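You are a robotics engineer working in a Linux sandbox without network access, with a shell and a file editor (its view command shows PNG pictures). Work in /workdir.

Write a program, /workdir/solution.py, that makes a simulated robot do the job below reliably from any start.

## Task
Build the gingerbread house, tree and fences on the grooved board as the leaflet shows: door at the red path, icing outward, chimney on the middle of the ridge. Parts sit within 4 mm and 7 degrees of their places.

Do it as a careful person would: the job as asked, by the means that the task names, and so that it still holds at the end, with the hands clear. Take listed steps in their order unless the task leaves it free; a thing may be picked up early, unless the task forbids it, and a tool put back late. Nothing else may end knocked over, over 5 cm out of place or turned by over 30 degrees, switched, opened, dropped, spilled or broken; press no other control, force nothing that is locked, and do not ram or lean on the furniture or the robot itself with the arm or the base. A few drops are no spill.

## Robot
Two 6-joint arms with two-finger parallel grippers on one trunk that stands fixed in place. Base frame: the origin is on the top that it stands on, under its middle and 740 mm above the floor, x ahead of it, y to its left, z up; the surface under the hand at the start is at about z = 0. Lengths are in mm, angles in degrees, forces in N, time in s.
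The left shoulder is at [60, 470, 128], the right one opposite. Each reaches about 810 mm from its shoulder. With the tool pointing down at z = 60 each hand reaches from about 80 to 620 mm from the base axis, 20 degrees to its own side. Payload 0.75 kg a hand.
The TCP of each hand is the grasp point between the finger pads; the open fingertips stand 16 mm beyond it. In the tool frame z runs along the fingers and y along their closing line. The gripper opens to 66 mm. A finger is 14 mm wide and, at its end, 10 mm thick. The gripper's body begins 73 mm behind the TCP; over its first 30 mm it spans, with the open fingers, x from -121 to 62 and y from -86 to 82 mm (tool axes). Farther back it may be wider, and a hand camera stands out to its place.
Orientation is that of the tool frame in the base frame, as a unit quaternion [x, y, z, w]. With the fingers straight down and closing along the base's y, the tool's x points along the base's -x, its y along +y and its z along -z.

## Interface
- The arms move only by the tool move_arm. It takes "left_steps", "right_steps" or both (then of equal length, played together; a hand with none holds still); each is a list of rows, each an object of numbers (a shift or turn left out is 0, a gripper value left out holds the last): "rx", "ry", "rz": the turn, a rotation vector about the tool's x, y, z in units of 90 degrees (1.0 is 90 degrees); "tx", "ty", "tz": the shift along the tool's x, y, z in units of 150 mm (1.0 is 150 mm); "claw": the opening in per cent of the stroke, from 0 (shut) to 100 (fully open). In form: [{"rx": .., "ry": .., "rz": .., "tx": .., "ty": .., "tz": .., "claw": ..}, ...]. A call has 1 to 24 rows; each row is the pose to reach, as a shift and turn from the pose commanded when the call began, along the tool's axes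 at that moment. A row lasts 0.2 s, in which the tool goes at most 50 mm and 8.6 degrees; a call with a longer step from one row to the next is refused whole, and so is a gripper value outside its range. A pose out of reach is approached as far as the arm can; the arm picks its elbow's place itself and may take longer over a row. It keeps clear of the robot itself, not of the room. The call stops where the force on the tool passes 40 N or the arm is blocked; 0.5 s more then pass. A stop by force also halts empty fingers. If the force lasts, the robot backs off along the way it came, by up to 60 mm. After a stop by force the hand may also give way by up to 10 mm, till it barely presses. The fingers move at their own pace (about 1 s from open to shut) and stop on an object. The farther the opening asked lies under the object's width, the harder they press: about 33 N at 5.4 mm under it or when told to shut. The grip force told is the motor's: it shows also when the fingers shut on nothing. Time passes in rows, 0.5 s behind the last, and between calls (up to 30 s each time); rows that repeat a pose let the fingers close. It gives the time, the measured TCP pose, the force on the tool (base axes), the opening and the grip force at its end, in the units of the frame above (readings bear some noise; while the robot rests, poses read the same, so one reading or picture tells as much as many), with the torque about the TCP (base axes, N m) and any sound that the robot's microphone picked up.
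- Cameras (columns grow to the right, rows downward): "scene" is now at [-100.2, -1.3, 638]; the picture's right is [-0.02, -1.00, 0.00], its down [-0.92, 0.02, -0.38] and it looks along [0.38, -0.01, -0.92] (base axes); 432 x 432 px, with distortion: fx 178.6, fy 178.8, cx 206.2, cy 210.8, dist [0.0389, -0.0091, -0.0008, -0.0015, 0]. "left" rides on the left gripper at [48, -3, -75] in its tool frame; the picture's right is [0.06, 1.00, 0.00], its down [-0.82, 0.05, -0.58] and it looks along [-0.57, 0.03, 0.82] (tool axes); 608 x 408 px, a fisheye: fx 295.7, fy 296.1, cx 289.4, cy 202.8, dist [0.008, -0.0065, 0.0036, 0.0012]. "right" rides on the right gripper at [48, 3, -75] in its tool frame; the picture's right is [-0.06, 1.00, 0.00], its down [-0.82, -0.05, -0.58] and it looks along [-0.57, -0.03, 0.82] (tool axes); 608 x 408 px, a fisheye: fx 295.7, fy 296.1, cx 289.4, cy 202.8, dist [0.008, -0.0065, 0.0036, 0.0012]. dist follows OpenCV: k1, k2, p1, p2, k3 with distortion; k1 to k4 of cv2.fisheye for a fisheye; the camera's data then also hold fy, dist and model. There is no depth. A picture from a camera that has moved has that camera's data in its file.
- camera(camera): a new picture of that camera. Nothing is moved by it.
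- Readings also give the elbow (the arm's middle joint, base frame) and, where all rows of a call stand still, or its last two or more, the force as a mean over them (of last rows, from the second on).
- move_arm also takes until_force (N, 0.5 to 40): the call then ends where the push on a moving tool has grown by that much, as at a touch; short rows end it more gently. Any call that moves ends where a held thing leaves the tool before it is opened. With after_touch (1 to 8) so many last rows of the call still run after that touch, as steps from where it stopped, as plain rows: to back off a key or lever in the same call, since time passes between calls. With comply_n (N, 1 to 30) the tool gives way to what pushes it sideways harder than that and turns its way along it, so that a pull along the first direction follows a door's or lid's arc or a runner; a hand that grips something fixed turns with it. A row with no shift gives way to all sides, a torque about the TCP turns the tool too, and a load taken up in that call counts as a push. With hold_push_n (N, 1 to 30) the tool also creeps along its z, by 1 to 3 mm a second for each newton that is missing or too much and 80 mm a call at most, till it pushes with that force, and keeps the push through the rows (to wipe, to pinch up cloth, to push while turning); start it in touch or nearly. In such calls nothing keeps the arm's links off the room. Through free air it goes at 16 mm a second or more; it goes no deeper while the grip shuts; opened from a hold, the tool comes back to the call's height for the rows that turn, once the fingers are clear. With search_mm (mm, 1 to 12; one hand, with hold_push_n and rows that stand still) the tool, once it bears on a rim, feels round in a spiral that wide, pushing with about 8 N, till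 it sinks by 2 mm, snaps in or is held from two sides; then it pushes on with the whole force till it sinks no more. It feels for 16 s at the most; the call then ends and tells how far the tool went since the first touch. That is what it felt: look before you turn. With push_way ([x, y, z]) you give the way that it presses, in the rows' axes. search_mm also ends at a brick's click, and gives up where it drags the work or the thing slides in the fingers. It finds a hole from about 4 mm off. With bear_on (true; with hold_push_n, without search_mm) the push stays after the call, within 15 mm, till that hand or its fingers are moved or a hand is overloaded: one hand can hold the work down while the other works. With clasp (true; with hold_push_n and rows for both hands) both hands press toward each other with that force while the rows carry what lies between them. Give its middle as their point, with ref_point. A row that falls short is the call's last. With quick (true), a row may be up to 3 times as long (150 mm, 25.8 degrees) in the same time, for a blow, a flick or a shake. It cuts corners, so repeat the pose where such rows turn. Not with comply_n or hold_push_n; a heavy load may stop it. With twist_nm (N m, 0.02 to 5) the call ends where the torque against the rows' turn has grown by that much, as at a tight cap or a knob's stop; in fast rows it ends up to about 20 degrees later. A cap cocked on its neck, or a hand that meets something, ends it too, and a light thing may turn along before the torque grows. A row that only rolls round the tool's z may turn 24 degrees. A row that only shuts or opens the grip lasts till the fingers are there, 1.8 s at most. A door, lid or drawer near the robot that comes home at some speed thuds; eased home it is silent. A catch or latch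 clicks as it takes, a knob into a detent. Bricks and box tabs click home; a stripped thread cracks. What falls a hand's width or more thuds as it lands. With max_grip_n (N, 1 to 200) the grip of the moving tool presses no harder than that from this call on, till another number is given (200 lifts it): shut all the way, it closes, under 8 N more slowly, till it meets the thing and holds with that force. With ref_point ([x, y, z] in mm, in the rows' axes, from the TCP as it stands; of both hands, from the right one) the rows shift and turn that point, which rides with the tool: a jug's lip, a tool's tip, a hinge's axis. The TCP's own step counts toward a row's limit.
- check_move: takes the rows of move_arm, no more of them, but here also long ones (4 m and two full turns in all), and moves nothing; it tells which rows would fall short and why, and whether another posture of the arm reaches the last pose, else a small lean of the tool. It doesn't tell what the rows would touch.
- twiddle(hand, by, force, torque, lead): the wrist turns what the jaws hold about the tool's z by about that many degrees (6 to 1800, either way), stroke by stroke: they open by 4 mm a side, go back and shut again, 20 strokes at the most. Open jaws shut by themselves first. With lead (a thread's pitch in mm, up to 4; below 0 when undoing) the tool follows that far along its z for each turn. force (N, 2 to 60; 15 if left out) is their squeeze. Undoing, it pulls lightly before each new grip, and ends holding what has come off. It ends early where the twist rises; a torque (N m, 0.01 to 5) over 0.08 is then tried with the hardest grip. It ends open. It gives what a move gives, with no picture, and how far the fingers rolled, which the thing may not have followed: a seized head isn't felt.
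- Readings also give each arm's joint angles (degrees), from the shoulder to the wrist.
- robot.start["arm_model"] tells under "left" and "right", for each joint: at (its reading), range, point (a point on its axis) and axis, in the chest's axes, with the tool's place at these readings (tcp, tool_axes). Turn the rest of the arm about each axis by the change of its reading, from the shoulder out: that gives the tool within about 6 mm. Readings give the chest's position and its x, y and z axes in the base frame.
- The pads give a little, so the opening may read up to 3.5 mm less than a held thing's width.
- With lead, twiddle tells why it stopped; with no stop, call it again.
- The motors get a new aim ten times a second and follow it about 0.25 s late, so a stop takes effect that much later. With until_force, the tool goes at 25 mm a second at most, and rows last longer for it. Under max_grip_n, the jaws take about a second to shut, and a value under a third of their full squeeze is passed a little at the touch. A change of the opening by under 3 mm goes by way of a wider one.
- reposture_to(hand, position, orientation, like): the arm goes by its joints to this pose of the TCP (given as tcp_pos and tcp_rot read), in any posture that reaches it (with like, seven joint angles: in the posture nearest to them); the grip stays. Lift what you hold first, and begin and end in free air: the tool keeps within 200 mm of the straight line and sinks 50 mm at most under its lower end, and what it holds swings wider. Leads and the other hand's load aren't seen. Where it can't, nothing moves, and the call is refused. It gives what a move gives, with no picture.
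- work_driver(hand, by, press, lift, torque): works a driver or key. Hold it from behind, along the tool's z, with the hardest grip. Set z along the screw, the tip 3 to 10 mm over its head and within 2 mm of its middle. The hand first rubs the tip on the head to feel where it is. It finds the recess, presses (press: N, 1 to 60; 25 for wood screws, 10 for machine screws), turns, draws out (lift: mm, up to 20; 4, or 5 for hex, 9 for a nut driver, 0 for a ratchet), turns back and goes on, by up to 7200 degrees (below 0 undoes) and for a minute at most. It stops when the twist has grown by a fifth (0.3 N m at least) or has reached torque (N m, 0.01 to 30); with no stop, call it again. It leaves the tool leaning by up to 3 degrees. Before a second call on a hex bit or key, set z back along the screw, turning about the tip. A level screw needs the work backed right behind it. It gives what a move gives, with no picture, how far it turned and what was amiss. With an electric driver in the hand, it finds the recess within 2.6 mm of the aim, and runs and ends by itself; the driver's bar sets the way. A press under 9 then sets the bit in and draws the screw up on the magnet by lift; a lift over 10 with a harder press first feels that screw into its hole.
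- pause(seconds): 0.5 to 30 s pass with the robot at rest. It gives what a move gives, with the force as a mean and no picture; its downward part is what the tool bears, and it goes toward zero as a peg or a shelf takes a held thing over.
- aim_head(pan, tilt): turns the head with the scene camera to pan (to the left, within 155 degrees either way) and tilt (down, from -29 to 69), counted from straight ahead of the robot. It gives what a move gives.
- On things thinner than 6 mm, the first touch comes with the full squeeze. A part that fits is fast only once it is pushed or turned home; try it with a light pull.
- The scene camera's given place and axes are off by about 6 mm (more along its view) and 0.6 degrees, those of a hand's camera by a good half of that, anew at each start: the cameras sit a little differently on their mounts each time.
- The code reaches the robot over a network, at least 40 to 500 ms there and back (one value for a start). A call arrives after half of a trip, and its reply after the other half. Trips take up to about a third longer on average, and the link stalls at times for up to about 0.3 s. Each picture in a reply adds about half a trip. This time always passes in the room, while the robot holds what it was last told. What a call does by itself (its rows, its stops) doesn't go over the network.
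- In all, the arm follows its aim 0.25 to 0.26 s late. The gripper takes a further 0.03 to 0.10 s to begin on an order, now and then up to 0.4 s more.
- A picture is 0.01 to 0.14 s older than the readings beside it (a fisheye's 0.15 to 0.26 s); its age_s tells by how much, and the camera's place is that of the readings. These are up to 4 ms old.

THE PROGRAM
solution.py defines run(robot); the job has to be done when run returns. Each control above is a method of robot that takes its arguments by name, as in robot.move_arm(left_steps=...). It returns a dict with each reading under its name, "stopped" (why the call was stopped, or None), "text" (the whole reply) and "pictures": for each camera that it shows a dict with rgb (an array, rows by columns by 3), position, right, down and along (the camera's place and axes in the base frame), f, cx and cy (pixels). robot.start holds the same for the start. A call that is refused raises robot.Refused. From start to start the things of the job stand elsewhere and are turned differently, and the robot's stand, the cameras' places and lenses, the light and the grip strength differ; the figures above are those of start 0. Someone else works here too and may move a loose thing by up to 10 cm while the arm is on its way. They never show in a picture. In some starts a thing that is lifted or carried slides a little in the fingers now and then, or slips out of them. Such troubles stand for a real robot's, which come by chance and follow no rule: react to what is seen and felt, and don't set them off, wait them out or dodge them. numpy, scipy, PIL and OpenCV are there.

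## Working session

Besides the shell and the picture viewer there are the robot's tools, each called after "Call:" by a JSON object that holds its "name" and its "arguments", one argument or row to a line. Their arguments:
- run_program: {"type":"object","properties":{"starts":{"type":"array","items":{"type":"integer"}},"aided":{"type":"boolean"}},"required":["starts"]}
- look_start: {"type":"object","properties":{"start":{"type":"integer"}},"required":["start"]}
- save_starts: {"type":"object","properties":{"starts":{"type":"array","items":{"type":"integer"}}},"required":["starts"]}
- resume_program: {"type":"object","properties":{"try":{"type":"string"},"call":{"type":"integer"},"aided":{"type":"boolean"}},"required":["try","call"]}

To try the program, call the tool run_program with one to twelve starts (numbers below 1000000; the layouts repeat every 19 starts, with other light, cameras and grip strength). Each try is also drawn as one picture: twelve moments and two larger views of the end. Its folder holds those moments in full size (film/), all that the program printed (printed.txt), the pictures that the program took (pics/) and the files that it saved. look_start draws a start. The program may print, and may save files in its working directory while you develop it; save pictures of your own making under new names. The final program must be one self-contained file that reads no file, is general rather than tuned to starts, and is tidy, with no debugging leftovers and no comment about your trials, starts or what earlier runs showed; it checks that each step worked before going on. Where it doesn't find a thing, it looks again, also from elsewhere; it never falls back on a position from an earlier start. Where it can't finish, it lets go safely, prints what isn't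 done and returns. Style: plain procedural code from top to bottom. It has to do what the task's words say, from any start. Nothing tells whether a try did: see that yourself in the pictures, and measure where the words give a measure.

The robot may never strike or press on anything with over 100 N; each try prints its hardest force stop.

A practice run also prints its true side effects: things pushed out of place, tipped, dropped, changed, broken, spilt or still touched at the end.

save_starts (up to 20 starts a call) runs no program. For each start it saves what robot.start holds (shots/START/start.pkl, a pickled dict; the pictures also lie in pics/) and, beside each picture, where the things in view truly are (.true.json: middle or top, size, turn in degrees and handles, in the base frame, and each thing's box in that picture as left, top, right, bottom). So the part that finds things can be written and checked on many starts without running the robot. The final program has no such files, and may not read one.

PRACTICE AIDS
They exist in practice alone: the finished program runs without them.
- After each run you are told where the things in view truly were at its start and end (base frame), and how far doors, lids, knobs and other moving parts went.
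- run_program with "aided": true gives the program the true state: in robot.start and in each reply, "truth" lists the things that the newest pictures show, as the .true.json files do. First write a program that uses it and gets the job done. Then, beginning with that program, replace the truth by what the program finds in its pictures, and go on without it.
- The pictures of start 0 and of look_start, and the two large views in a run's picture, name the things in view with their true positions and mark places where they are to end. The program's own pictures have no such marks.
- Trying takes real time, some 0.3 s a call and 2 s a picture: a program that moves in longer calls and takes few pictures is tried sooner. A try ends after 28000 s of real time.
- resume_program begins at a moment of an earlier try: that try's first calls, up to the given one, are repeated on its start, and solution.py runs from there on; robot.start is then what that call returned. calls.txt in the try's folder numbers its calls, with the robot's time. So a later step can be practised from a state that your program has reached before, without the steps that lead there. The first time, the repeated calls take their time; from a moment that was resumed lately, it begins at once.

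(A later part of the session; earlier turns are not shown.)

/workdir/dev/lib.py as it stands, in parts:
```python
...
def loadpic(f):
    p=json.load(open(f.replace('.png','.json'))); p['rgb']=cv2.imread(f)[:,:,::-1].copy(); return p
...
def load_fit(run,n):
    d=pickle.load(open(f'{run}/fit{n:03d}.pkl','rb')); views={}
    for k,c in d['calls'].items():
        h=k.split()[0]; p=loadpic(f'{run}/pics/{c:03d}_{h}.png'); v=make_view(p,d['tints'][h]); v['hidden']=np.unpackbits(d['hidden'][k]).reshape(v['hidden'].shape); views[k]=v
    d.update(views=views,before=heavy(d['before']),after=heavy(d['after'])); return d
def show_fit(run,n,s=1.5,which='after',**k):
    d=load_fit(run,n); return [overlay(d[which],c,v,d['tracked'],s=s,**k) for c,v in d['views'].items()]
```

Call:
{"name": "run_program", "arguments": {
  "starts": [9,2,13,20,8,22],
  "aided": true
}}

```text
start 9: the program ran to its end; ended at 1190 s after 581 calls; force stops 0; side effects: house roof is still touched; picture: runs/013_start9/film.png
truly, at the start (base frame, mm): grooved white board middle [232.0, -8.0, 10.0], turned -71.0 degrees; gingerbread gable with the door middle [295.0, 291.0, 76.0], turned -86.0 degrees; gingerbread gable with the window middle [351.0, 294.0, 76.0], turned -86.0 degrees; gingerbread side wall middle [183.0, 283.0, 34.0], turned -86.0 degrees; gingerbread roof panel middle [287.0, -262.0, 53.0], turned -90.0 degrees; gingerbread fence middle [186.0, -240.0, 31.0], turned -90.0 degrees; gingerbread side wall middle [239.0, 287.0, 34.0], turned -86.0 degrees; gingerbread roof panel middle [349.0, -262.0, 53.0], turned -90.0 degrees; gingerbread fence middle [186.0, -340.0, 31.0], turned -90.0 degrees; lower half of the tree middle [236.0, -240.0, 41.0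], turned -90.0 degrees; upper half of the tree middle [236.0, -340.0, 53.0], turned -90.0 degrees; gingerbread chimney middle [393.0, -426.0, 27.0], turned 76.0 degrees; wall rack middle [267.0, 289.0, 9.0], turned -86.0 degrees; green staff t-shirt middle [507.0, 143.0, 44.0]; roof rack middle [270.0, -290.0, 9.0], turned -90.0 degrees; gingerbread house leaflet middle [549.0, -302.0, 133.0], turned -92.0 degrees
truly, at the end (base frame, mm): grooved white board middle [232.0, -9.0, 10.0], turned -71.0 degrees; gingerbread gable with the door middle [201.0, 24.0, 76.0], turned -71.0 degrees; gingerbread gable with the window middle [287.0, 53.0, 76.0], turned 109.0 degrees; gingerbread side wall middle [257.0, -2.0, 48.0], turned 19.0 degrees; gingerbread roof panel middle [235.0, 79.0, 143.0], turned -161.0 degrees; gingerbread fence middle [186.0, -240.0, 31.0], turned -90.0 degrees; gingerbread side wall middle [230.0, 77.0, 48.0], turned -161.0 degrees; gingerbread roof panel middle [349.0, -262.0, 53.0], turned -90.0 degrees; gingerbread fence middle [186.0, -340.0, 31.0], turned -90.0 degrees; lower half of the tree middle [236.0, -240.0, 41.0], turned -90.0 degrees; upper half of the tree middle [236.0, -340.0, 53.0], turned -90.0 degrees; wall rack middle [264.0, 289.0, 9.0], turned -86.0 degrees; green staff t-shirt middle [507.0, 143.0, 44.0]; roof rack middle [270.0, -290.0, 9.0], turned -90.0 degrees
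CRASH Trouble('the first roof does not go into its place')

start 2: the program ran to its end; ended at 784 s after 365 calls; force stops 0; side effects: none; picture: runs/013_start2/film.png
truly, at the start (base frame, mm): grooved white board middle [305.0, -3.0, 10.0], turned 32.0 degrees; gingerbread gable with the door middle [388.0, 277.0, 76.0], turned -81.0 degrees; gingerbread gable with the window middle [443.0, 286.0, 76.0], turned -81.0 degrees; gingerbread side wall middle [277.0, 259.0, 34.0], turned -81.0 degrees; gingerbread roof panel middle [387.0, -262.0, 53.0], turned -90.0 degrees; gingerbread fence middle [286.0, -240.0, 31.0], turned -90.0 degrees; gingerbread side wall middle [333.0, 268.0, 34.0], turned -81.0 degrees; gingerbread roof panel middle [449.0, -262.0, 53.0], turned -90.0 degrees; gingerbread fence middle [286.0, -340.0, 31.0], turned -90.0 degrees; lower half of the tree middle [336.0, -240.0, 41.0], turned -90.0 degrees; upper half of the tree middle [336.0, -340.0, 53.0], turned -90.0 degrees; gingerbread chimney middle [480.0, -434.0, 27.0], turned 137.0 degrees; wall rack middle [360.0, 272.0, 9.0], turned -81.0 degrees; roof rack middle [370.0, -290.0, 9.0], turned -90.0 degrees; gingerbread house leaflet middle [638.0, -260.0, 133.0], turned -93.0 degrees; green staff t-shirt middle [607.0, 143.0, 44.0]
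truly, at the end (base frame, mm): grooved white board middle [305.0, -3.0, 10.0], turned 32.0 degrees; gingerbread gable with the door middle [282.0, -41.0, 76.0], turned 32.0 degrees; gingerbread gable with the window middle [234.0, 35.0, 76.0], turned -148.0 degrees; gingerbread side wall middle [293.0, 19.0, 48.0], turned 122.0 degrees; gingerbread roof panel middle [224.0, -26.0, 114.0], turned -58.0 degrees; gingerbread fence middle [286.0, -240.0, 31.0], turned -90.0 degrees; gingerbread side wall middle [223.0, -25.0, 48.0], turned -58.0 degrees; gingerbread roof panel middle [292.0, 20.0, 114.0], turned 122.0 degrees; gingerbread fence middle [286.0, -340.0, 31.0], turned -90.0 degrees; lower half of the tree middle [336.0, -240.0, 41.0], turned -90.0 degrees; upper half of the tree middle [336.0, -340.0, 53.0], turned -90.0 degrees; gingerbread chimney middle [480.0, -434.0, 27.0], turned 137.0 degrees; roof rack middle [370.0, -290.0, 9.0], turned -90.0 degrees; wall rack middle [359.0, 272.0, 9.0], turned -81.0 degrees; gingerbread house leaflet middle [638.0, -260.0, 133.0], turned -93.0 degrees; green staff t-shirt middle [607.0, 143.0, 44.0]
CRASH Trouble("the pictures don't show the board where it should be")

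start 13: the program ran to its end; ended at 906 s after 385 calls; force stops 0; side effects: house wall is still touched; picture: runs/013_start13/film.png
truly, at the start (base frame, mm): grooved white board middle [253.0, -26.0, 10.0], turned -18.0 degrees; gingerbread gable with the door middle [345.0, 251.0, 76.0], turned -80.0 degrees; gingerbread gable with the window middle [400.0, 261.0, 76.0], turned -80.0 degrees; gingerbread side wall middle [234.0, 230.0, 34.0], turned -80.0 degrees; gingerbread roof panel middle [343.0, -278.0, 53.0], turned -93.0 degrees; gingerbread fence middle [244.0, -251.0, 31.0], turned -93.0 degrees; gingerbread side wall middle [290.0, 241.0, 34.0], turned -80.0 degrees; gingerbread roof panel middle [405.0, -282.0, 53.0], turned -93.0 degrees; gingerbread fence middle [238.0, -350.0, 31.0], turned -93.0 degrees; lower half of the tree middle [294.0, -254.0, 41.0], turned -93.0 degrees; upper half of the tree middle [288.0, -353.0, 53.0], turned -93.0 degrees; gingerbread chimney middle [458.0, -438.0, 19.0], turned 138.0 degrees; wall rack middle [317.0, 246.0, 9.0], turned -80.0 degrees; roof rack middle [325.0, -305.0, 9.0], turned -93.0 degrees; green staff t-shirt middle [557.0, 143.0, 44.0]; gingerbread house leaflet middle [585.0, -275.0, 133.0], turned -87.0 degrees
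truly, at the end (base frame, mm): grooved white board middle [253.0, -27.0, 10.0], turned -18.0 degrees; gingerbread gable with the door middle [210.0, -34.0, 76.0], turned -18.0 degrees; gingerbread gable with the window middle [237.0, 51.0, 76.0], turned 162.0 degrees; gingerbread side wall middle [225.0, 87.0, 258.0], turned -60.0 degrees; gingerbread roof panel middle [343.0, -278.0, 53.0], turned -93.0 degrees; gingerbread fence middle [244.0, -251.0, 31.0], turned -93.0 degrees; gingerbread side wall middle [183.0, 21.0, 48.0], turned -108.0 degrees; gingerbread roof panel middle [405.0, -282.0, 53.0], turned -93.0 degrees; gingerbread fence middle [238.0, -350.0, 31.0], turned -93.0 degrees; lower half of the tree middle [294.0, -254.0, 41.0], turned -93.0 degrees; upper half of the tree middle [288.0, -353.0, 53.0], turned -93.0 degrees; gingerbread chimney middle [458.0, -438.0, 19.0], turned 138.0 degrees; wall rack middle [316.0, 246.0, 9.0], turned -79.0 degrees; green staff t-shirt middle [557.0, 143.0, 44.0]; roof rack middle [325.0, -305.0, 9.0], turned -93.0 degrees
CRASH Trouble("the pictures don't show the second wall where it should be")

start 20: the program ran to its end; ended at 657 s after 216 calls; force stops 0; side effects: house wall is still touched; picture: runs/013_start20/film.png
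truly, at the start (base frame, mm): grooved white board middle [282.0, -43.0, 10.0], turned -170.0 degrees; gingerbread gable with the door middle [334.0, 230.0, 76.0], turned -94.0 degrees; gingerbread gable with the window middle [390.0, 226.0, 76.0], turned -94.0 degrees; gingerbread side wall middle [223.0, 238.0, 34.0], turned -94.0 degrees; gingerbread roof panel middle [344.0, -299.0, 53.0], turned -84.0 degrees; gingerbread fence middle [241.0, -289.0, 31.0], turned -84.0 degrees; gingerbread side wall middle [279.0, 234.0, 34.0], turned -94.0 degrees; gingerbread roof panel middle [406.0, -293.0, 53.0], turned -84.0 degrees; gingerbread fence middle [252.0, -388.0, 31.0], turned -84.0 degrees; lower half of the tree middle [291.0, -283.0, 41.0], turned -84.0 degrees; upper half of the tree middle [302.0, -383.0, 53.0], turned -84.0 degrees; gingerbread chimney middle [405.0, -470.0, 19.0], turned 60.0 degrees; wall rack middle [306.0, 232.0, 9.0], turned -94.0 degrees; roof rack middle [330.0, -329.0, 9.0], turned -84.0 degrees; green staff t-shirt middle [557.0, 93.0, 44.0]; gingerbread house leaflet middle [591.0, -312.0, 133.0], turned -92.0 degrees
truly, at the end (base frame, mm): grooved white board middle [282.0, -43.0, 10.0], turned -170.0 degrees; gingerbread gable with the door middle [319.0, -16.0, 76.0], turned -170.0 degrees; gingerbread gable with the window middle [334.0, -104.0, 76.0], turned 10.0 degrees; gingerbread side wall middle [222.0, 238.0, 34.0], turned -94.0 degrees; gingerbread roof panel middle [344.0, -299.0, 53.0], turned -84.0 degrees; gingerbread fence middle [241.0, -289.0, 31.0], turned -84.0 degrees; gingerbread side wall middle [312.0, 4.0, 329.0], turned 91.0 degrees; gingerbread roof panel middle [406.0, -293.0, 53.0],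 turned -84.0 degrees; gingerbread fence middle [252.0, -388.0, 31.0], turned -84.0 degrees; lower half of the tree middle [291.0, -283.0, 41.0], turned -84.0 degrees; upper half of the tree middle [302.0, -383.0, 53.0], turned -84.0 degrees; gingerbread chimney middle [405.0, -470.0, 19.0], turned 60.0 degrees; wall rack middle [306.0, 232.0, 9.0], turned -94.0 degrees; green staff t-shirt middle [557.0, 93.0, 44.0]; roof rack middle [330.0, -329.0, 9.0], turned -84.0 degrees
CRASH Trouble("the pictures don't show the first wall where it should be")

start 8: the program ran to its end; ended at 633 s after 317 calls; force stops 0; side effects: house front is still touched; picture: runs/013_start8/film.png
truly, at the start (base frame, mm): grooved white board middle [224.0, 16.0, 10.0], turned -14.0 degrees; gingerbread gable with the door middle [294.0, 256.0, 76.0], turned -86.0 degrees; gingerbread gable with the window middle [350.0, 260.0, 76.0], turned -86.0 degrees; gingerbread side wall middle [182.0, 249.0, 34.0], turned -86.0 degrees; gingerbread roof panel middle [288.0, -247.0, 53.0], turned -88.0 degrees; gingerbread fence middle [186.0, -228.0, 31.0], turned -88.0 degrees; gingerbread side wall middle [238.0, 253.0, 34.0], turned -86.0 degrees; gingerbread roof panel middle [350.0, -246.0, 53.0], turned -88.0 degrees; gingerbread fence middle [189.0, -328.0, 31.0], turned -88.0 degrees; lower half of the tree middle [236.0, -227.0, 41.0], turned -88.0 degrees; upper half of the tree middle [239.0, -327.0, 53.0], turned -88.0 degrees; gingerbread chimney middle [315.0, -425.0, 12.0], turned 25.0 degrees; wall rack middle [266.0, 254.0, 9.0], turned -86.0 degrees; green staff t-shirt middle [507.0, 143.0, 44.0]; roof rack middle [271.0, -276.0, 9.0],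 turned -88.0 degrees; gingerbread house leaflet middle [522.0, -272.0, 133.0], turned -83.0 degrees
truly, at the end (base frame, mm): grooved white board middle [224.0, 15.0, 10.0], turned -14.0 degrees; gingerbread gable with the door middle [182.0, 3.0, 108.0], turned -14.0 degrees; gingerbread gable with the window middle [350.0, 260.0, 76.0], turned -86.0 degrees; gingerbread side wall middle [182.0, 249.0, 34.0], turned -86.0 degrees; gingerbread roof panel middle [288.0, -247.0, 53.0], turned -88.0 degrees; gingerbread fence middle [186.0, -228.0, 31.0], turned -88.0 degrees; gingerbread side wall middle [238.0, 253.0, 34.0], turned -86.0 degrees; gingerbread roof panel middle [350.0, -246.0, 53.0], turned -88.0 degrees; gingerbread fence middle [189.0, -328.0, 31.0], turned -88.0 degrees; lower half of the tree middle [236.0, -227.0, 41.0], turned -88.0 degrees; upper half of the tree middle [239.0, -327.0, 53.0], turned -88.0 degrees; gingerbread chimney middle [315.0, -425.0, 12.0], turned 25.0 degrees; roof rack middle [271.0, -276.0, 9.0], turned -88.0 degrees; wall rack middle [266.0, 255.0, 9.0], turned -86.0 degrees; green staff t-shirt middle [507.0, 143.0, 44.0]; gingerbread house leaflet middle [522.0, -272.0, 133.0], turned -83.0 degrees
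CRASH Trouble('the door gable does not go into its place')

start 22: the program ran to its end; ended at 1151 s after 541 calls; force stops 0; side effects: house front is still touched; picture: runs/013_start22/film.png
truly, at the start (base frame, mm): grooved white board middle [295.0, -67.0, 10.0], turned -96.0 degrees; gingerbread gable with the door middle [343.0, 262.0, 76.0], turned -78.0 degrees; gingerbread gable with the window middle [398.0, 274.0, 76.0], turned -78.0 degrees; gingerbread side wall middle [233.0, 238.0, 34.0], turned -78.0 degrees; gingerbread roof panel middle [337.0, -312.0, 53.0], turned -90.0 degrees; gingerbread fence middle [236.0, -290.0, 31.0], turned -90.0 degrees; gingerbread side wall middle [288.0, 250.0, 34.0], turned -78.0 degrees; gingerbread roof panel middle [399.0, -312.0, 53.0], turned -90.0 degrees; gingerbread fence middle [236.0, -390.0, 31.0], turned -90.0 degrees; lower half of the tree middle [286.0, -290.0, 41.0], turned -90.0 degrees; upper half of the tree middle [286.0, -390.0, 53.0], turned -90.0 degrees; gingerbread chimney middle [366.0, -477.0, 27.0], turned -90.0 degrees; wall rack middle [315.0, 256.0, 9.0], turned -78.0 degrees; roof rack middle [320.0, -340.0, 9.0], turned -90.0 degrees; green staff t-shirt middle [557.0, 93.0, 44.0]; gingerbread house leaflet middle [582.0, -337.0, 133.0], turned -92.0 degrees
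truly, at the end (base frame, mm): grooved white board middle [295.0, -67.0, 10.0], turned -96.0 degrees; gingerbread gable with the door middle [316.0, 40.0, 130.0], turned -82.0 degrees; gingerbread gable with the window middle [396.0, 274.0, 76.0], turned -78.0 degrees; gingerbread side wall middle [232.0, 238.0, 34.0], turned -78.0 degrees; gingerbread roof panel middle [337.0, -312.0, 53.0], turned -90.0 degrees; gingerbread fence middle [236.0, -290.0, 31.0], turned -90.0 degrees; gingerbread side wall middle [287.0, 250.0, 34.0], turned -78.0 degrees; gingerbread roof panel middle [399.0, -312.0, 53.0], turned -90.0 degrees; lower half of the tree middle [286.0, -290.0, 41.0], turned -90.0 degrees; upper half of the tree middle [286.0, -390.0, 53.0], turned -90.0 degrees; gingerbread chimney middle [366.0, -477.0, 27.0], turned -90.0 degrees; wall rack middle [314.0, 256.0, 9.0], turned -78.0 degrees; green staff t-shirt middle [557.0, 93.0, 44.0]; roof rack middle [320.0, -340.0, 9.0], turned -90.0 degrees
CRASH Trouble('the door gable does not go into its place')
```

```bash
cd /workdir; for s in 8 22; do echo == $s; grep -v -e viewpoints -e adjust -e 'x1 . bo' runs/013_start$s/log.txt | cut -c1-200 | sed -n 3,34p; done
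```

```text
== 8
[49 t178 c45]   survey  -> []roof rack [ 265. -276.] -88 wall rack [256. 253.] -86 heap [501. 148.] 9 leaflet [ 536. -274.] -82 chimney [ 295. -398.] 28
[49 t178 c46] look_closely wall rack
[51 t191 c47]   fit#13 OK x1 l wara 105/139 doga 79/95 wiga 86/120 fiwa 62/69 sewa 67/74 | wall rack spot[ 2.1  3.   0.2 -0.3  0.4 -0.1]
[51 t191 c48]   plan_carry door gable -> left cost 1.4 goal tcp [ -0.    0.  120.4] z [ 0.  0. -1.]
[51 t191 c48] pick left door gable
[53 t198 c49]   fit#14 OK x1 l doga 64/67 wara 38/42 wiga 61/75 fiwa 72/78 sewa 92/96 | door gable[ 0.2  0.  -0.  -0.3  0.1 -0.1] wall rack spot[ 0.3 -0.7 -1.1 -0.1 -0.1 -0.1]
[55 t201 c49]   fit#15 OK x1 l doga 36/38 wara 19/19 wiga 41/43 fiwa 51/53 sewa 61/69 | door gable[ 0.2  0.1 -0.   0.1  0.  -0. ] wall rack spot[-0.1  0.5 -0.9 -0.2  0.1  0. ]
[57 t205 c49]     settle 0.7 in 1
[58 t206 c49]   set_opening left -> 0.0 reads 6.5
[59 t208 c49]   plan_carry door gable -> left cost 1.1 goal tcp [ -0.5  -0.  120.7] z [-0. -0. -1.]
[59 t208 c49] place left door gable
[66 t235 c57]   fit#16 OK x1 l+r doga 127/140 bo 499/551 | right[-0.7 -1.2  0.9  0.2 -0.2 -0.2] board spot[ 0.5  1.6 -0.2  0.1  0.   0. ] grip[-0.6  0.5 -0.9  0.1 -0.1  0.2]
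[69 t238 c57]   fit#17 OK x1 l+r doga 139/154 bo 420/458 | right[ 0.6  1.   0.7  0.  -0.  -0.1] board spot[-0.6 -1.3 -0.2  0.1 -0.  -0. ] grip[-1.   0.1  0.8  0.1 -0.  -0. ]
[74 t244 c57]     settle 0.9 in 5
[76 t244 c58]   fit#18 OK x1 l+r doga 125/154 bo 358/389 | right[ 0.2  0.2  0.1  0.1 -0.  -0. ] board spot[-0.1 -0.5 -0.1  0.2 -0.2 -0.1] grip[-0.1  0.   0.6  0.  -0.1  0. ]
[82 t252 c58]     settle 0.9 in 6
[89 t266 c58]   lower left -> [-7.3  1.8  3.7]
[91 t266 c58]   fit#19 OK x1 l+r doga 76/93 bo 351/380 | right[-0.3 -1.1  1.1 -0.1 -0.   0. ] board spot[ 0.   0.1 -0.5  0.1 -0.1  0. ] grip[-0.6 -0.2 -0.2  2.2  2.4 -0.7]
[91 t266 c58]   misplacement door gable 6.0 mm 4.6 deg [ 1.5 -0.2  4.6 -0.  -4.6 -0.2]
[94 t269 c59]   fit#20 OK x1 l+r doga 139/154 bo 427/457 | right[-0.2  0.   0.   0.  -0.1 -0.1] board spot[ 0.2  0.2  0.1  0.1 -0.1 -0. ] grip[ 0.   0.2 -0.9 -1.9 -0.5  0.4]
[95 t271 c59]     settle 1.7 in 1
[97 t274 c59]     settle 0.8 in 2
[99 t274 c59]   fit#21 OK x1 l+r doga 120/155 bo 364/390 | right[0.4 0.  0.1 0.  0.  0. ] board spot[-0.2 -0.3 -0.3  0.1 -0.2 -0. ] grip[-0.3  0.1  0.6 -0.1  0.1  0. ]
[101 t277 c59]     settle 0.7 in 2
[108 t290 c59]   lower left -> [-8.4  2.2  2.7]
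[110 t290 c60]   fit#22 OK x1 l+r doga 70/87 bo 356/379 | right[ 0.4 -0.4  0.6 -0.  -0.   0. ] board spot[ 0.2 -0.4 -0.6  0.1 -0.2 -0. ] grip[-0.1 -0.2 -0.6  1.6  2.8  0. ]
[110 t290 c60]   misplacement door gable 6.3 mm 4.5 deg [ 0.4 -0.1  4.  -0.3 -4.5 -0.1]
[113 t293 c60]   fit#23 OK x1 l+r doga 136/150 bo 432/452 | right[-0.3  0.3  0.  -0.  -0.  -0. ] board spot[-0.2  0.1 -0.1  0.  -0.1  0. ] grip[-0.1  0.2 -0.4 -1.4 -0.3  0.1]
[114 t295 c60]     settle 1.8 in 1
[115 t297 c60]     settle 1.0 in 1
[117 t297 c61]   fit#24 OK x1 l+r doga 125/151 bo 374/396 | right[ 0.1 -0.4 -0.1  0.   0.  -0. ] board spot[ 0.1  0.2 -0.4  0.1 -0.2  0. ] grip[ 0.   0.1  0.3 -0.   0.   0. ]
[124 t306 c61]     settle 1.0 in 7
== 22
[8 t33 c18]   fit#1 OK x2 l bo 322/360 | board spot[10.6 29.   5.   4.7 -3.3 -1.8]
[48 t172 c49]   survey  -> []roof rack [ 325. -351.] -89 wall rack [329. 247.] 104 heap [564.  85.] 31 leaflet [ 599. -350.] -95 chimney [479. 269.] 98
[48 t172 c50] look_closely wall rack
[50 t186 c53]   fit#13 OK x2 l wara 75/113 doga 87/115 wiga 73/91 fiwa 90/99 sewa 60/62 | wall rack[  0.   0.   0.   0.   0. 178.] wall rack spot[-2.4  0.7  1.   0.4 -0.4 -0.1]
[50 t186 c54]   plan_carry door gable -> left cost 1.6 goal tcp [ -2.    0.  119.1] z [ 0.2  0.  -1. ]
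[50 t186 c54] pick left door gable
[52 t194 c54]   fit#14 OK x1 l doga 57/60 wara 44/44 wiga 79/91 fiwa 64/68 sewa 61/68 | door gable[-0.   0.  -0.   0.3  0.   0. ] wall rack spot[-0.1 -1.5  0.3  0.  -0.2 -0.2]
[54 t196 c55]   fit#15 OK x1 l doga 51/57 wara 21/23 wiga 56/56 fiwa 48/54 sewa 70/82 | door gable[ 0.  -0.  -0.   0.2  0.1  0. ] wall rack spot[-0.8 -0.4 -0.   0.1 -0.2 -0.1]
[56 t200 c55]     settle 0.6 in 1
[57 t201 c55]   set_opening left -> 0.0 reads 6.1
[58 t203 c55]   plan_carry door gable -> left cost 1.3 goal tcp [ -1.5   0.  118.7] z [ 0.2  0.  -1. ]
[58 t203 c55] place left door gable
[62 t216 c60]   fit#16 OK x1 l+r doga 123/129 bo 432/517 | right[ 0.5 -0.9 -1.3  0.2  0.1 -0.1] board spot[ 0.5  0.1  0.4  0.  -0.4  0. ] grip[ 0.9 -0.5 -1.5 -0.2 -0.6 -0.2]
[65 t218 c60]   fit#17 OK x1 l+r doga 171/175 bo 291/355 | right[-0.7 -0.4  0.6 -0.1  0.1  0.1] board spot[-0.6 -0.2 -0.   0.  -0.3  0.1] grip[ 1.  -0.1  0.7  0.4  0.3  0.3]
[66 t220 c60]     settle 0.7 in 1
[69 t224 c60]     settle 0.2 in 3
[71 t224 c61]   fit#18 OK x1 l+r doga 186/189 bo 260/295 | right[-0.5 -0.3  0.6 -0.   0.   0. ] board spot[-0.5  0.2 -0.4  0.  -0.2 -0. ] grip[ 0.1  0.1  0.1  0.  -0.2 -0.1]
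[75 t229 c61]     settle 0.7 in 4
[82 t243 c61]   lower left -> [-0.5  5.1  6.8]
[84 t243 c61]   fit#19 OK x1 l+r doga 129/136 bo 276/298 | right[-1.  -0.2  0.3  0.1 -0.  -0. ] board spot[ 0.4 -0.1 -0.3  0.  -0.3 -0. ] grip[-0.1 -0.  -0.5  0.7  0.1 -0.1]
[84 t243 c61]   misplacement door gable 7.6 mm 3.2 deg [ 1.2  0.1  7.3  0.7 -3.1  0.3]
[87 t246 c62]   fit#20 OK x1 l+r doga 175/179 bo 296/350 | right[ 0.5 -0.3 -0.3 -0.   0.   0.1] board spot[ 0.  -0.7 -0.1 -0.1 -0.3  0. ] grip[ 0.3 -0.   0.  -0.5  0.2  0.2]
[91 t252 c62]     settle 0.7 in 4
[93 t252 c62]   fit#21 OK x1 l+r doga 183/193 bo 261/293 | right[-0.1  0.1  0.3 -0.  -0.  -0. ] board spot[-0.1  0.2  0.  -0.  -0.3 -0. ] grip[-0.2  0.   0.4 -0.2 -0.1 -0.1]
[96 t256 c62]     settle 0.5 in 3
[103 t270 c62]   lower left -> [-0.5  4.8  6.8]
[105 t270 c63]   fit#22 OK x1 l+r doga 128/135 bo 280/299 | right[-0.3  0.   0.4  0.   0.  -0. ] board spot[-0.   0.   0.1  0.  -0.4  0. ] grip[-0.1 -0.  -0.5  0.7  0.1 -0. ]
[105 t270 c63]   misplacement door gable 7.7 mm 2.9 deg [ 1.1 -0.   7.3  0.5 -2.9  0.2]
[108 t272 c63]   fit#23 OK x1 l+r doga 174/179 bo 299/351 | right[ 0.1 -0.7  0.1 -0.1  0.1  0. ] board spot[-0.  -0.2 -0.3 -0.  -0.3  0.1] grip[ 0.4 -0.  -0.  -0.5  0.2  0.1]
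[110 t276 c63]     settle 0.4 in 2
[112 t276 c64]   fit#24 OK x1 l+r doga 181/191 bo 268/295 | right[-0.1 -0.1 -0.1 -0.1 -0.   0. ] board spot[ 0.1  0.1 -0.3 -0.  -0.2 -0. ] grip[-0.3  0.1  0.3 -0.1 -0.  -0.1]
[119 t290 c64]   lower left -> [-0.9  6.4  5.5]
```

```bash
cd /workdir && cat dev/mont.py; cat > /tmp/t.py <<'E'
exec(open('/workdir/dev/lib.py').read())
d=load_fit('runs/013_start22',19); print(d['truth'][:2])
ims=show_fit('runs/013_start22',19,s=2)[1:]+show_fit('runs/013_start22',18,s=2)[1:]
cv2.imwrite('/tmp/m.png',np.vstack([i[100:750,150:1100] for i in ims]))
E
python3 /tmp/t.py
```

```text
import cv2,numpy as np,sys
def mont(ims,cols,out='/tmp/m.png'):
    ims=list(ims)
    while len(ims)%cols: ims.append(ims[0]*0)
    cv2.imwrite(out,np.vstack([np.hstack(ims[i:i+cols]) for i in range(0,len(ims),cols)]))Traceback (most recent call last):
  File "/tmp/t.py", line 2, in <module>
    d=load_fit('runs/013_start22',19); print(d['truth'][:2])
  File "<string>", line 37, in load_fit
  File "<string>", line 7, in loadpic
FileNotFoundError: [Errno 2] No such file or directory: 'runs/013_start22/pics/083_left.json'
```

View /tmp/m.png

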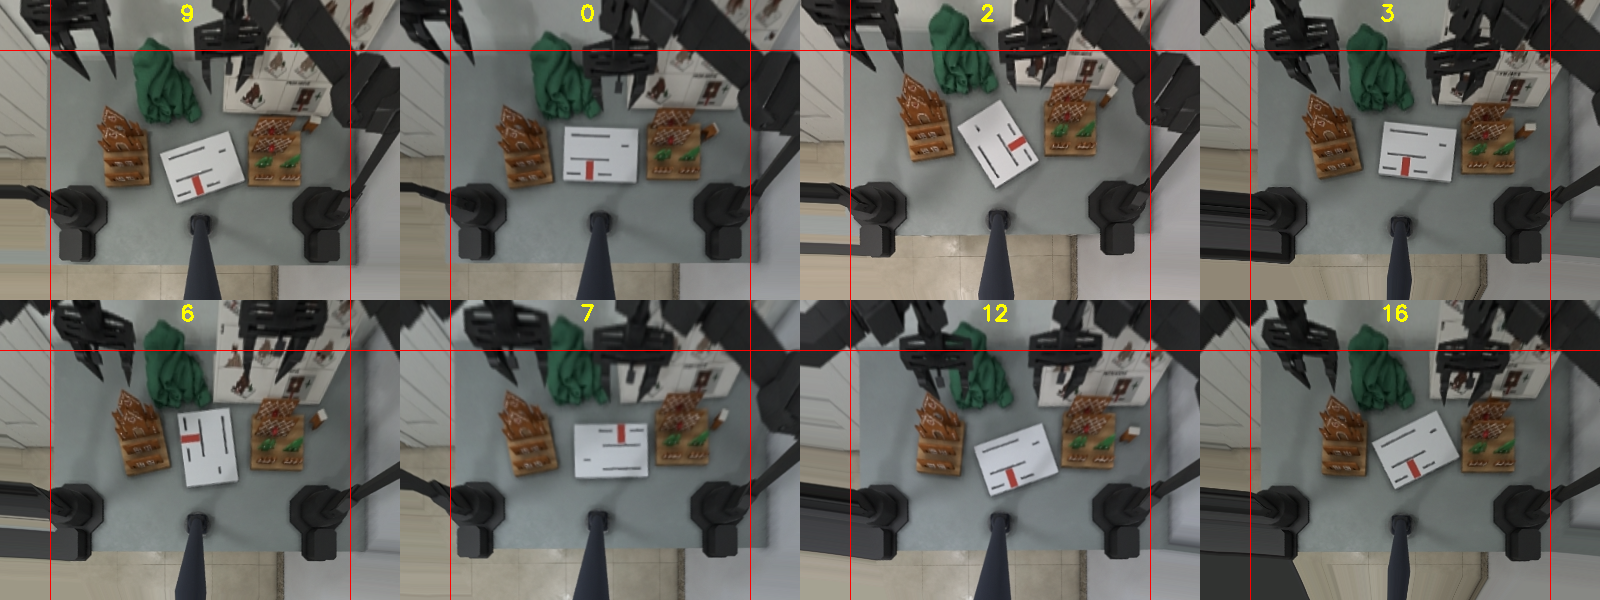

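```bash
cd /workdir && ls runs/013_start22 | grep -v pkl; ls runs/013_start22/pics | wc -l; ls runs/013_start22/pics | grep png | head -70 | tr '\n' ' '; sed -n 80,86p runs/013_start22/calls.txt | cut -c1-150; ls runs/013_start8/pics | grep png | wc -l; du -sh runs
```

```text
calls.txt
film
film.png
log.txt
pics
printed.txt
solution.py
226
000_left.png 000_right.png 000_scene.png 006_scene.png 010_left.png 016_left.png 018_left.png 022_left.png 025_left.png 031_left.png 037_right.png 043_right.png 049_right.png 054_right.png 057_right.png 061_right.png 065_scene.png 066_scene.png 069_left.png 071_left.png 073_left.png 082_left.png 083_right.png 085_left.png 086_right.png 091_left.png 092_right.png 106_left.png 107_right.png 109_left.png 110_right.png 115_left.png 116_right.png 129_left.png 130_right.png 132_left.png 133_right.png 136_left.png 137_right.png 146_left.png 147_right.png 149_left.png 150_right.png 153_left.png 154_right.png 162_left.png 163_right.png 165_left.png 166_right.png 171_scene.png 173_right.png 180_left.png 181_right.png 183_left.png 184_right.png 215_left.png 216_right.png 228_left.png 229_right.png 231_left.png 232_right.png 262_left.png 263_right.png 274_left.png 275_right.png 287_left.png 288_right.png 290_left.png 291_right.png 321_left.png 80 239.0 s move_arm
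81 241.0 s move_arm
82 243.0 s move_arm
83 243.1 s camera
84 243.2 s camera
85 245.9 s move_arm
86 245.9 s camera
109
481M	runs
```

```bash
cd /workdir && python3 - <<'E'
p='dev/lib.py'; s=open(p).read()
s=s.replace("p=loadpic(f'{run}/pics/{c:03d}_{h}.png')","p=loadpic(picfile(run,c))")
s+='''def picfile(run,c):
    cams=[int(l.split()[0]) for l in open(run+'/calls.txt') if l.split()[-1]=='camera' and l[0].isdigit()]
    fs=sorted((f for f in glob.glob(run+'/pics/*.png') if not f.split('/')[-1].startswith('000')),key=lambda f:int(f.split('/')[-1].split('_')[0]))
    return fs[cams.index(c)]
'''
open(p,'w').write(s)
E
python3 /tmp/t.py
```

```text
[{'name': 'grooved white board', 'centre': [295.0, -67.0, 10.0], 'size': [280.0, 200.0, 20.0], 'yaw': -96.0, 'tilt': 0, 'foot_top_z': [0.0, 20.0]}, {'name': 'gingerbread gable with the door', 'centre': [280.0, -24.0, 83.0], 'size': [144.0, 7.0, 139.0], 'yaw': -96.0, 'tilt': 3, 'foot_top_z': [10.0, 156.0]}]
```

View /tmp/m.png

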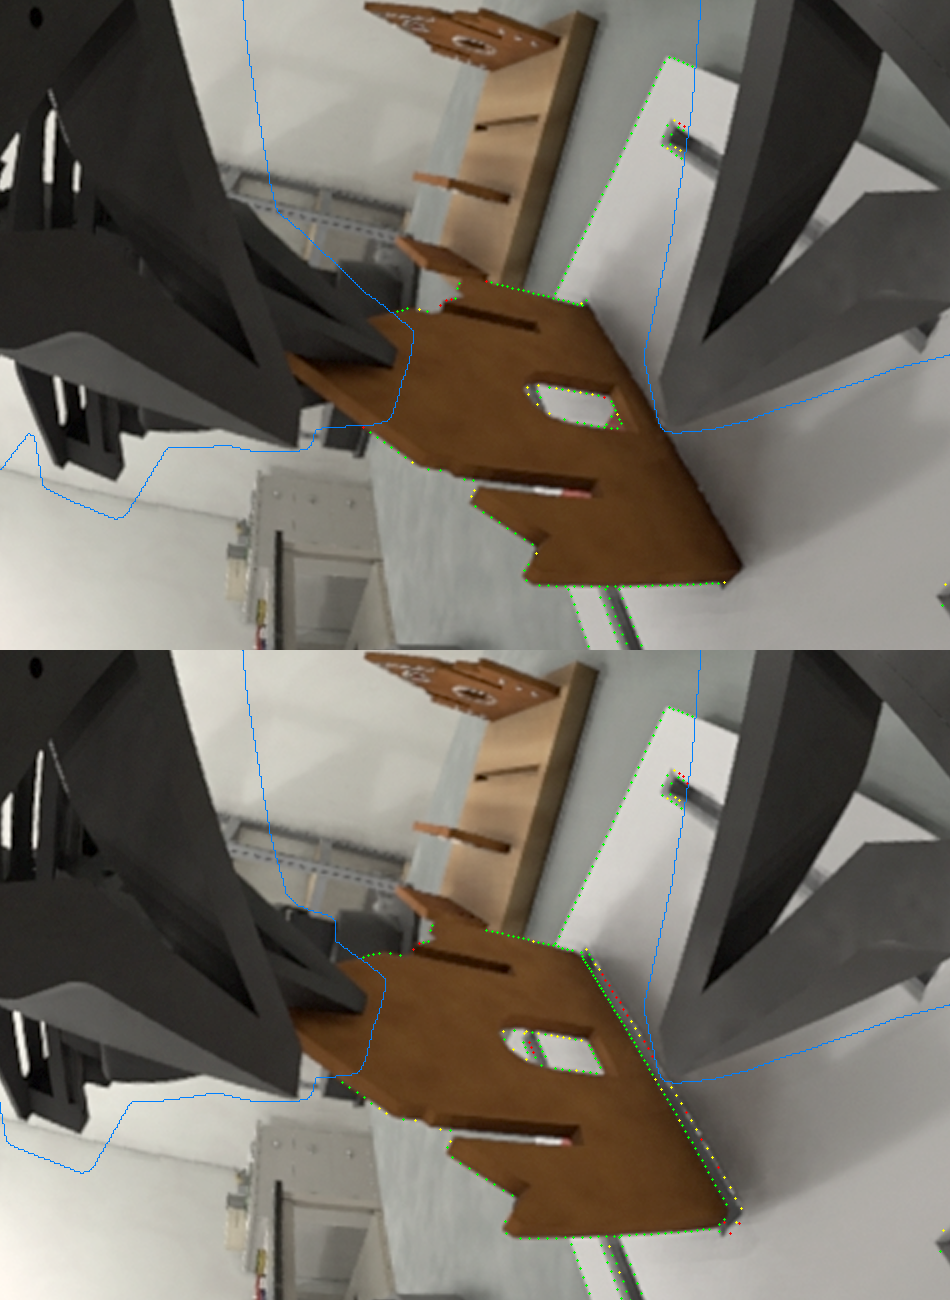

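```bash
cd /workdir && cat > dev/brief.sh <<'E'
# brief.sh run [pattern]: the main events of a run
grep -E -e 'TROUBLE|CRASH|STOPPED|TEXT|FAIL|lower |misplace|plan_carry|hand_over|recover|survey|OK x[2-9]' $1/log.txt | sed -e 's/ c[0-9]*\] */] /' -e 's/  */ /g' -e 's/misplacement/mis/' -e 's/plan_carry/plan/' | cut -c1-${2:-150}
E
for s in 9 2; do echo == $s; sh dev/brief.sh runs/013_start$s | grep -v -e 'plan' | head -60; done
```

```text
== 9
[5 t9] survey -> []board [227. -5.] -72 roof rack [ 262. -289.] -90 wall rack [261. 292.] -86 heap [502. 147.] 12 leaflet [ 545. -309.] -101 chimney [
[49 t187] survey -> []roof rack [ 276. -293.] -90 wall rack [270. 288.] -85 heap [511. 146.] 12 leaflet [ 567. -307.] -96 chimney [ 395. -425.] 74
[84 t267] lower left -> [-0.9 0.8 0.8]
[86 t267] mis door gable 1.4 mm 0.9 deg [ 0.3 -1. 0.9 -0.1 -0.9 -0.1]
[91 t273] mis door gable 0.4 mm 0.2 deg [ 0. -0.2 -0.1 0.1 -0. 0.2]
[131 t364] lower left -> [0.6 2.5 7.2]
[133 t364] mis window gable 7.2 mm 1.8 deg [-1.5 -0.7 7.1 0.3 1.7 -0.2]
[144 t383] lower left -> [1.3 0.5 0.8]
[146 t383] mis window gable 1.3 mm 0.2 deg [-0.6 -1. 0.5 0.1 0.2 0. ]
[151 t389] mis window gable 1.0 mm 0.4 deg [ 0.4 -0.4 -0.9 -0.1 -0.3 -0.2]
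[201 t468] lower left -> [ 2.1 0.6 41.6]
[203 t468] mis first wall 40.6 mm 1.1 deg [-1.3 1.4 40.6 0.9 0.3 -0.6]
[238 t518] lower left -> [ 1.9 0.7 41.6]
[240 t518] mis first wall 40.3 mm 0.9 deg [-1.6 0.4 40.3 0.6 0.3 -0.5]
[273 t566] lower left -> [ 2.5 1.1 41.5]
[275 t566] mis first wall 40.7 mm 0.7 deg [-1.9 0.3 40.7 0.4 0.2 -0.5]
[315 t628] lower left -> [2.3 1.6 0.6]
[317 t628] mis first wall 1.1 mm 0.9 deg [ 0. 0.1 1.1 -0.1 -0.9 -0.1]
[322 t634] mis first wall 1.7 mm 1.4 deg [-1. -0.1 0.2 0.2 -1.4 -0.1]
[358 t724] lower left -> [-0.8 -1.6 -0.1]
[360 t724] mis second wall 2.2 mm 0.7 deg [-1.6 0. -1.8 -0.3 0.7 -0.1]
[365 t730] mis second wall 1.7 mm 0.7 deg [-0.8 -0.2 -1.5 -0.6 0.3 -0.2]
[395 t835] lower right -> [ 2.9 0.5 -0. ]
[397 t835] mis first roof 3.1 mm 0.4 deg [-3. 1.1 0.1 -0.3 0.2 0.1]
[409 t853] lower right -> [1.8 0.3 0.2]
[411 t853] mis first roof 4.0 mm 0.4 deg [-4. 1. 0. -0.2 0.2 0.2]
[423 t872] lower right -> [ 1.2 -0. 0.5]
[425 t872] mis first roof 3.7 mm 0.4 deg [-3.7 0.9 -0. -0.3 0.2 0.2]
[434 t886] lower right -> [1.3 0.8 0.7]
[436 t886] mis first roof 3.7 mm 0.3 deg [-3.9 0.4 -0.1 -0.2 0.2 0.1]
[439 t890] TROUBLE in place right first roof : the first roof does not go into its place
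[439 t890] recover first roof
[462 t979] lower right -> [0.7 1.3 2.1]
[464 t979] mis first roof 3.5 mm 0.6 deg [-3.5 -1.4 0.1 -0.4 0.3 0.3]
[482 t1006] lower right -> [0.2 1. 1.9]
[484 t1006] mis first roof 3.3 mm 0.5 deg [-3.3 -1.5 0.1 -0.4 0.2 0.1]
[494 t1022] lower right -> [1.9 0.8 1. ]
[496 t1022] mis first roof 4.6 mm 0.4 deg [-4.9 -0.1 -0. -0.2 0.3 0.1]
[508 t1040] lower right -> [1.2 0.5 1.4]
[510 t1040] mis first roof 3.7 mm 0.4 deg [-3.9 -0.3 0.1 -0.2 0.2 0.3]
[513 t1044] TROUBLE in place right first roof : the first roof does not go into its place
[513 t1044] recover first roof
[538 t1133] lower right -> [1.4 0.2 0.6]
[540 t1133] mis first roof 4.0 mm 0.1 deg [-4. 0.5 -0.2 -0.1 0.1 -0.1]
[552 t1152] lower right -> [1.1 0.4 1. ]
[554 t1152] mis first roof 3.7 mm 0.4 deg [-3.9 -0.2 -0.2 -0.3 0.2 0.2]
[564 t1168] lower right -> [0.8 0.2 0.8]
[566 t1168] mis first roof 3.3 mm 0.2 deg [-3.4 0.1 -0.4 -0.1 0.2 0.1]
[576 t1185] lower right -> [2.2 0.8 0.4]
[578 t1185] mis first roof 4.8 mm 0.3 deg [-5. 0. -0.4 0. 0.2 -0.2]
[581 t1189] TROUBLE in place right first roof : the first roof does not go into its place
[581 t1189] CRASH Trouble('the first roof does not go into its place') place:1609 < carry_on:1635 < carry_on:1773 < run:1694 < run:1776
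== 2
[5 t8] survey -> []board [318. 12.] 31 roof rack [ 382. -273.] -93 wall rack [370. 281.] -79 heap [620. 161.] 14 leaflet [ 656. -251.] -96 chimney [ 4
[7 t25] fit#1 OK x2 l bo 312/353 | board[0. 0. 0. 0. 0. 4.] board spot[-13.2 -13.5 -0.3 0.3 1.9 -1.8]
[46 t165] survey -> []roof rack [ 365. -295.] -91 wall rack [362. 267.] -82 heap [609. 139.] 9 leaflet [ 651. -273.] -91 chimney [ 471. -437.] 142
[78 t232] lower left -> [ 0.5 0.2 -0.3]
[80 t232] mis door gable 0.4 mm 0.3 deg [ 0.3 0.2 -0.4 0. -0.2 0.2]
[85 t237] mis door gable 1.0 mm 0.8 deg [-0.1 0.4 0.4 0. 0.8 0. ]
[106 t281] lower left -> [ 0.8 -0.4 12.7]
[108 t281] mis window gable 12.4 mm 0.7 deg [-0.1 0.4 12.4 -0.1 -0.4 -0.7]
[118 t293] lower left -> [-0.3 -0.4 12.7]
[120 t293] mis window gable 12.6 mm 0.7 deg [ 1.1 0.5 12.6 0.2 -0.6 -0.3]
[128 t303] lower left -> [ 1. 0.2 13. ]
[130 t303] mis window gable 12.6 mm 0.7 deg [-0.7 0.7 12.5 0.1 -0.4 -0.5]
[141 t316] lower left -> [ 1.1 -0.6 13.5]
[143 t316] mis window gable 13.1 mm 0.6 deg [-0.6 1. 13. 0.1 -0.4 -0.5]
[146 t319] TROUBLE in place left window gable : the window gable does not go into its place
[146 t319] recover window gable
[170 t382] lower left -> [ 0.8 0.3 12.4]
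[172 t382] mis window gable 12.2 mm 0.4 deg [-1. 0.5 12.2 0.1 -0.1 -0.4]
[183 t396] lower left -> [1.4 0.5 0.8]
[185 t396] mis window gable 1.4 mm 1.1 deg [ 0. 0.2 0.5 0.1 -1.1 -0.2]
[190 t401] mis window gable 0.8 mm 0.5 deg [-0. 0.2 -0.5 0. -0.4 -0.2]
[226 t463] lower left -> [-0.4 -0.6 -0.5]
[228 t463] mis first wall 0.6 mm 0.2 deg [ 0.5 -0.1 0.4 -0. -0.1 -0.2]
[233 t468] mis first wall 0.2 mm 0.5 deg [ 0.1 -0.2 0.1 -0.4 0.1 -0.2]
[269 t547] lower left -> [0.3 0.2 0.5]
[271 t547] mis second wall 0.5 mm 0.5 deg [ 0.2 0.2 -0.3 0.1 0.4 0.1]
[276 t552] mis second wall 0.3 mm 0.4 deg [-0. 0.4 -0.1 0.3 0.3 0.1]
[304 t643] lower right -> [ 0.8 -0.7 -0.4]
[306 t643] mis first roof 1.5 mm 0.2 deg [ 1.2 0.6 0.2 -0.2 0.1 0.1]
[311 t648] mis first roof 1.4 mm 0.2 deg [ 1.1 0.7 0.1 -0.1 0.1 0.1]
[342 t720] lower right -> [-1. 0.4 0.2]
[344 t720] mis second roof 1.1 mm 0.5 deg [ 1.2 -0.2 -0.1 -0.4 -0.1 0.1]
[349 t726] mis second roof 1.6 mm 0.3 deg [ 1.2 1.1 -0.3 0.2 0. 0.2]
[352 t736] survey -> []chimney [ 471. -437.] 142
[358 t755] fit#79 FAIL x5 r ch 3/9 | chimney spot[ 0.5 -0.4 -0. 0. 0. 0. ]
[358 t755] TROUBLE in pick right chimney : the pictures don't show the chimney where it should be
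[358 t755] recover chimney
[365 t784] fit#80 FAIL x4 r bo 128/142 doga 38/64 wiga 17/19 fiwa 5/5 sewa 12/13 firo 1/49 sero 14/35 | board spot[-1.1 -2.1 0.1 0.2 0.4 0.4]
[365 t784] TROUBLE in look_closely board : the pictures don't show the board where it should be
[365 t784] CRASH Trouble("the pictures don't show the board where it should be") best_fit:1345 < best_fit:1743 < refind:1387 < look_closely:1436 < rec
```

```bash
cd /workdir && for s in 13 20; do echo == $s; sh dev/brief.sh runs/013_start$s 200| tail -n +3 | head -40; done
```

```text
== 13
[52 t203] plan door gable -> left cost 1.5 goal tcp [ -2. 0. 119.1] z [ 0.2 0. -1. ]
[59 t220] plan door gable -> left cost 1.2 goal tcp [ -1.8 0. 119.9] z [ 0.2 0. -1. ]
[75 t261] lower left -> [-1.3 0.2 0.1]
[77 t261] mis door gable 0.6 mm 0.6 deg [ 0.1 0.2 -0.1 0.1 -0.6 -0.2]
[82 t268] mis door gable 0.4 mm 0.2 deg [ 0.2 0.1 -0.2 0.1 0.1 -0. ]
[82 t268] plan window gable -> left cost 1.4 goal tcp [ -0. 0. 120.8] z [ 0. 0. -1.]
[91 t295] plan window gable -> left cost 1.1 goal tcp [ 0.1 0. 121.9] z [ 0. 0. -1.]
[112 t332] lower left -> [ 1.1 -0.9 0. ]
[114 t332] mis window gable 1.9 mm 0.4 deg [-1.7 0.7 -0.2 0.3 -0.2 -0. ]
[119 t337] mis window gable 1.9 mm 0.2 deg [-1.7 0.9 0.2 0. -0. -0.2]
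[119 t337] plan first wall -> left cost 1.4 goal tcp [-0. 0. 51.4] z [ 0. 0. -1.]
[128 t356] plan first wall -> left cost 1.1 goal tcp [-0.3 0. 50.9] z [-0. 0. -1.]
[130 t363] TROUBLE in place left first wall : the right hand finds no place to look from
[130 t363] recover first wall
[135 t392] plan first wall -> left cost 1.1 goal tcp [-0.3 0. 50.9] z [-0. 0. -1.]
[169 t464] lower left -> [-3.4 -8.7 26.1]
[171 t464] mis first wall 28.9 mm 1.9 deg [ 9.8 1.7 27.3 1.8 -0.5 -0.1]
[201 t511] lower left -> [-0.4 -0.3 -1.5]
[203 t511] mis first wall 1.7 mm 0.3 deg [ 0.1 1.1 -1.4 0.3 0.1 -0.1]
[208 t517] mis first wall 0.8 mm 0.2 deg [ 0.2 0.9 0. 0.2 0. -0.1]
[212 t529] plan second wall -> left cost 1.5 goal tcp [-0. 0. 43.4] z [ 0. 0. -1.]
[220 t544] plan second wall -> left cost 1.2 goal tcp [ 0.7 0. 43.3] z [ 0. 0. -1.]
[250 t603] lower left -> [-1.7 -5.1 27. ]
[252 t603] mis second wall 28.3 mm 2.1 deg [-6. -1. 27.7 -1.6 1.3 0.5]
[277 t645] lower left -> [-1.9 -5.2 26.9]
[279 t645] mis second wall 28.2 mm 1.7 deg [-6. -0.7 27.7 -1.3 1. 0.7]
[303 t686] lower left -> [-2.3 -6.1 26.6]
[305 t686] mis second wall 28.2 mm 1.9 deg [-7.1 -0.7 27.5 -1.2 1.2 0.9]
[347 t761] lower left -> [-2.4 -7.9 66.1]
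[349 t761] mis second wall 66.7 mm 2.1 deg [-8.3 -1.7 66.2 -2.1 0.1 0.3]
[352 t765] TROUBLE in place left second wall : the second wall does not go into its place
[352 t765] recover second wall
[358 t794] plan second wall -> left cost 3.3 relay tcp [-4.1 -0.4 39.8] z [-0.3 -0. -0.9]
[358 t794] hand_over left second wall
[368 t831] fit#65 FAIL x9 r sewa 0/0 | 
[368 t831] TROUBLE in hand_over left second wall : the pictures don't show the second wall where it should be
[368 t831] recover second wall
[375 t861] plan second wall -> left cost 3.3 relay tcp [-4.7 -0.3 40.6] z [-0.3 -0. -0.9]
[375 t861] hand_over left second wall
[385 t906] fit#68 FAIL x9 r sewa 0/0 | 
== 20
[53 t215] plan door gable -> left cost 1.7 goal tcp [ 2.4 0. 115.5] z [-0.3 0. -0.9]
[60 t233] plan door gable -> left cost 1.4 goal tcp [ 2.4 -0. 115.7] z [-0.3 0. -0.9]
[77 t269] lower left -> [0.4 0.2 0.1]
[79 t269] mis door gable 0.6 mm 0.7 deg [ 0.1 -0.2 -0.4 -0.1 -0.4 0.5]
[84 t276] mis door gable 1.2 mm 0.6 deg [ 0.3 -0.6 -1. -0.1 0.1 0.6]
[84 t276] plan window gable -> left cost 3.9 relay tcp [-31.2 0. 68.8] z [ 0.9 0. -0.5]
[93 t305] plan window gable -> left cost 3.4 relay tcp [-31.4 0. 69.3] z [ 0.9 -0. -0.5]
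[93 t305] hand_over left window gable
[101 t328] fit#24 OK x3 r wiga 40/45 | left[ 0.3 -1.3 0.2 0.2 0. 0. ] grip[ 0.7 -0.1 0.4 1. -8.6 0.2]
[108 t341] plan window gable -> right cost 1.1 goal tcp [ -0.7 -0. 120.5] z [-0. -0. -1.]
[137 t407] lower right -> [-1.4 -1.1 -0.5]
[139 t407] mis window gable 1.5 mm 1.1 deg [-0.1 -0.1 0. 0.6 -0.9 0.2]
[144 t413] mis window gable 1.1 mm 0.4 deg [ 0.2 0.1 -1.1 0.1 -0.3 0.2]
[144 t413] plan first wall -> left cost 3.0 relay tcp [ 8.9 0. 49.8] z [-0.3 0. -0.9]
[152 t435] plan first wall -> left cost 2.9 relay tcp [ 8.4 0. 50.3] z [-0.3 0. -0.9]
[152 t435] hand_over left first wall
[161 t464] fit#33 FAIL x9 r fiwa 6/9 | left[-0.1 -1.5 0.4 0.1 -0. -0. ] grip[-0.3 -0.1 0.9 0.4 -0.8 -0. ]
[161 t464] TROUBLE in hand_over left first wall : the pictures don't show the first wall where it should be
[161 t464] recover first wall
[169 t496] plan first wall -> left cost 2.9 relay tcp [10.1 -0.3 49.1] z [-0.4 -0. -0.9]
[169 t496] hand_over left first wall
[179 t527] fit#36 OK x2 r fiwa 26/27 | left[ 0.5 -1.5 -0.7 0.1 -0. -0.1] grip[ 1. -0.1 -1.7 0.5 5.4 -0.2]
[186 t540] plan first wall -> right cost 3.0 relay tcp [-26.1 0. 5.5] z [1. 0. 0.]
[186 t540] hand_over right first wall
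[195 t570] fit#38 FAIL x9 l fiwa 14/14 | right[ 0.2 -0.6 0.1 0. 0. 0. ] grip[ 0.5 -0.1 0.1 0.2 1.4 0.1]
[195 t570] TROUBLE in hand_over right first wall : the pictures don't show the first wall where it should be
[195 t570] recover first wall
[205 t611] plan first wall -> right cost 3.0 relay tcp [-27.6 0.2 11.6] z [ 1. 0. -0.1]
[205 t611] hand_over right first wall
[216 t656] fit#41 FAIL x9 l fiwa 0/28 | 
[216 t656] TROUBLE in hand_over right first wall : the pictures don't show the first wall where it should be
[216 t656] CRASH Trouble("the pictures don't show the first wall where it should be") best_fit:1345 < best_fit:1743 < observe:1362 < grip:1497 < hand_over:1533 < carry_on:1637 < carry_on:1773 < run:16
```

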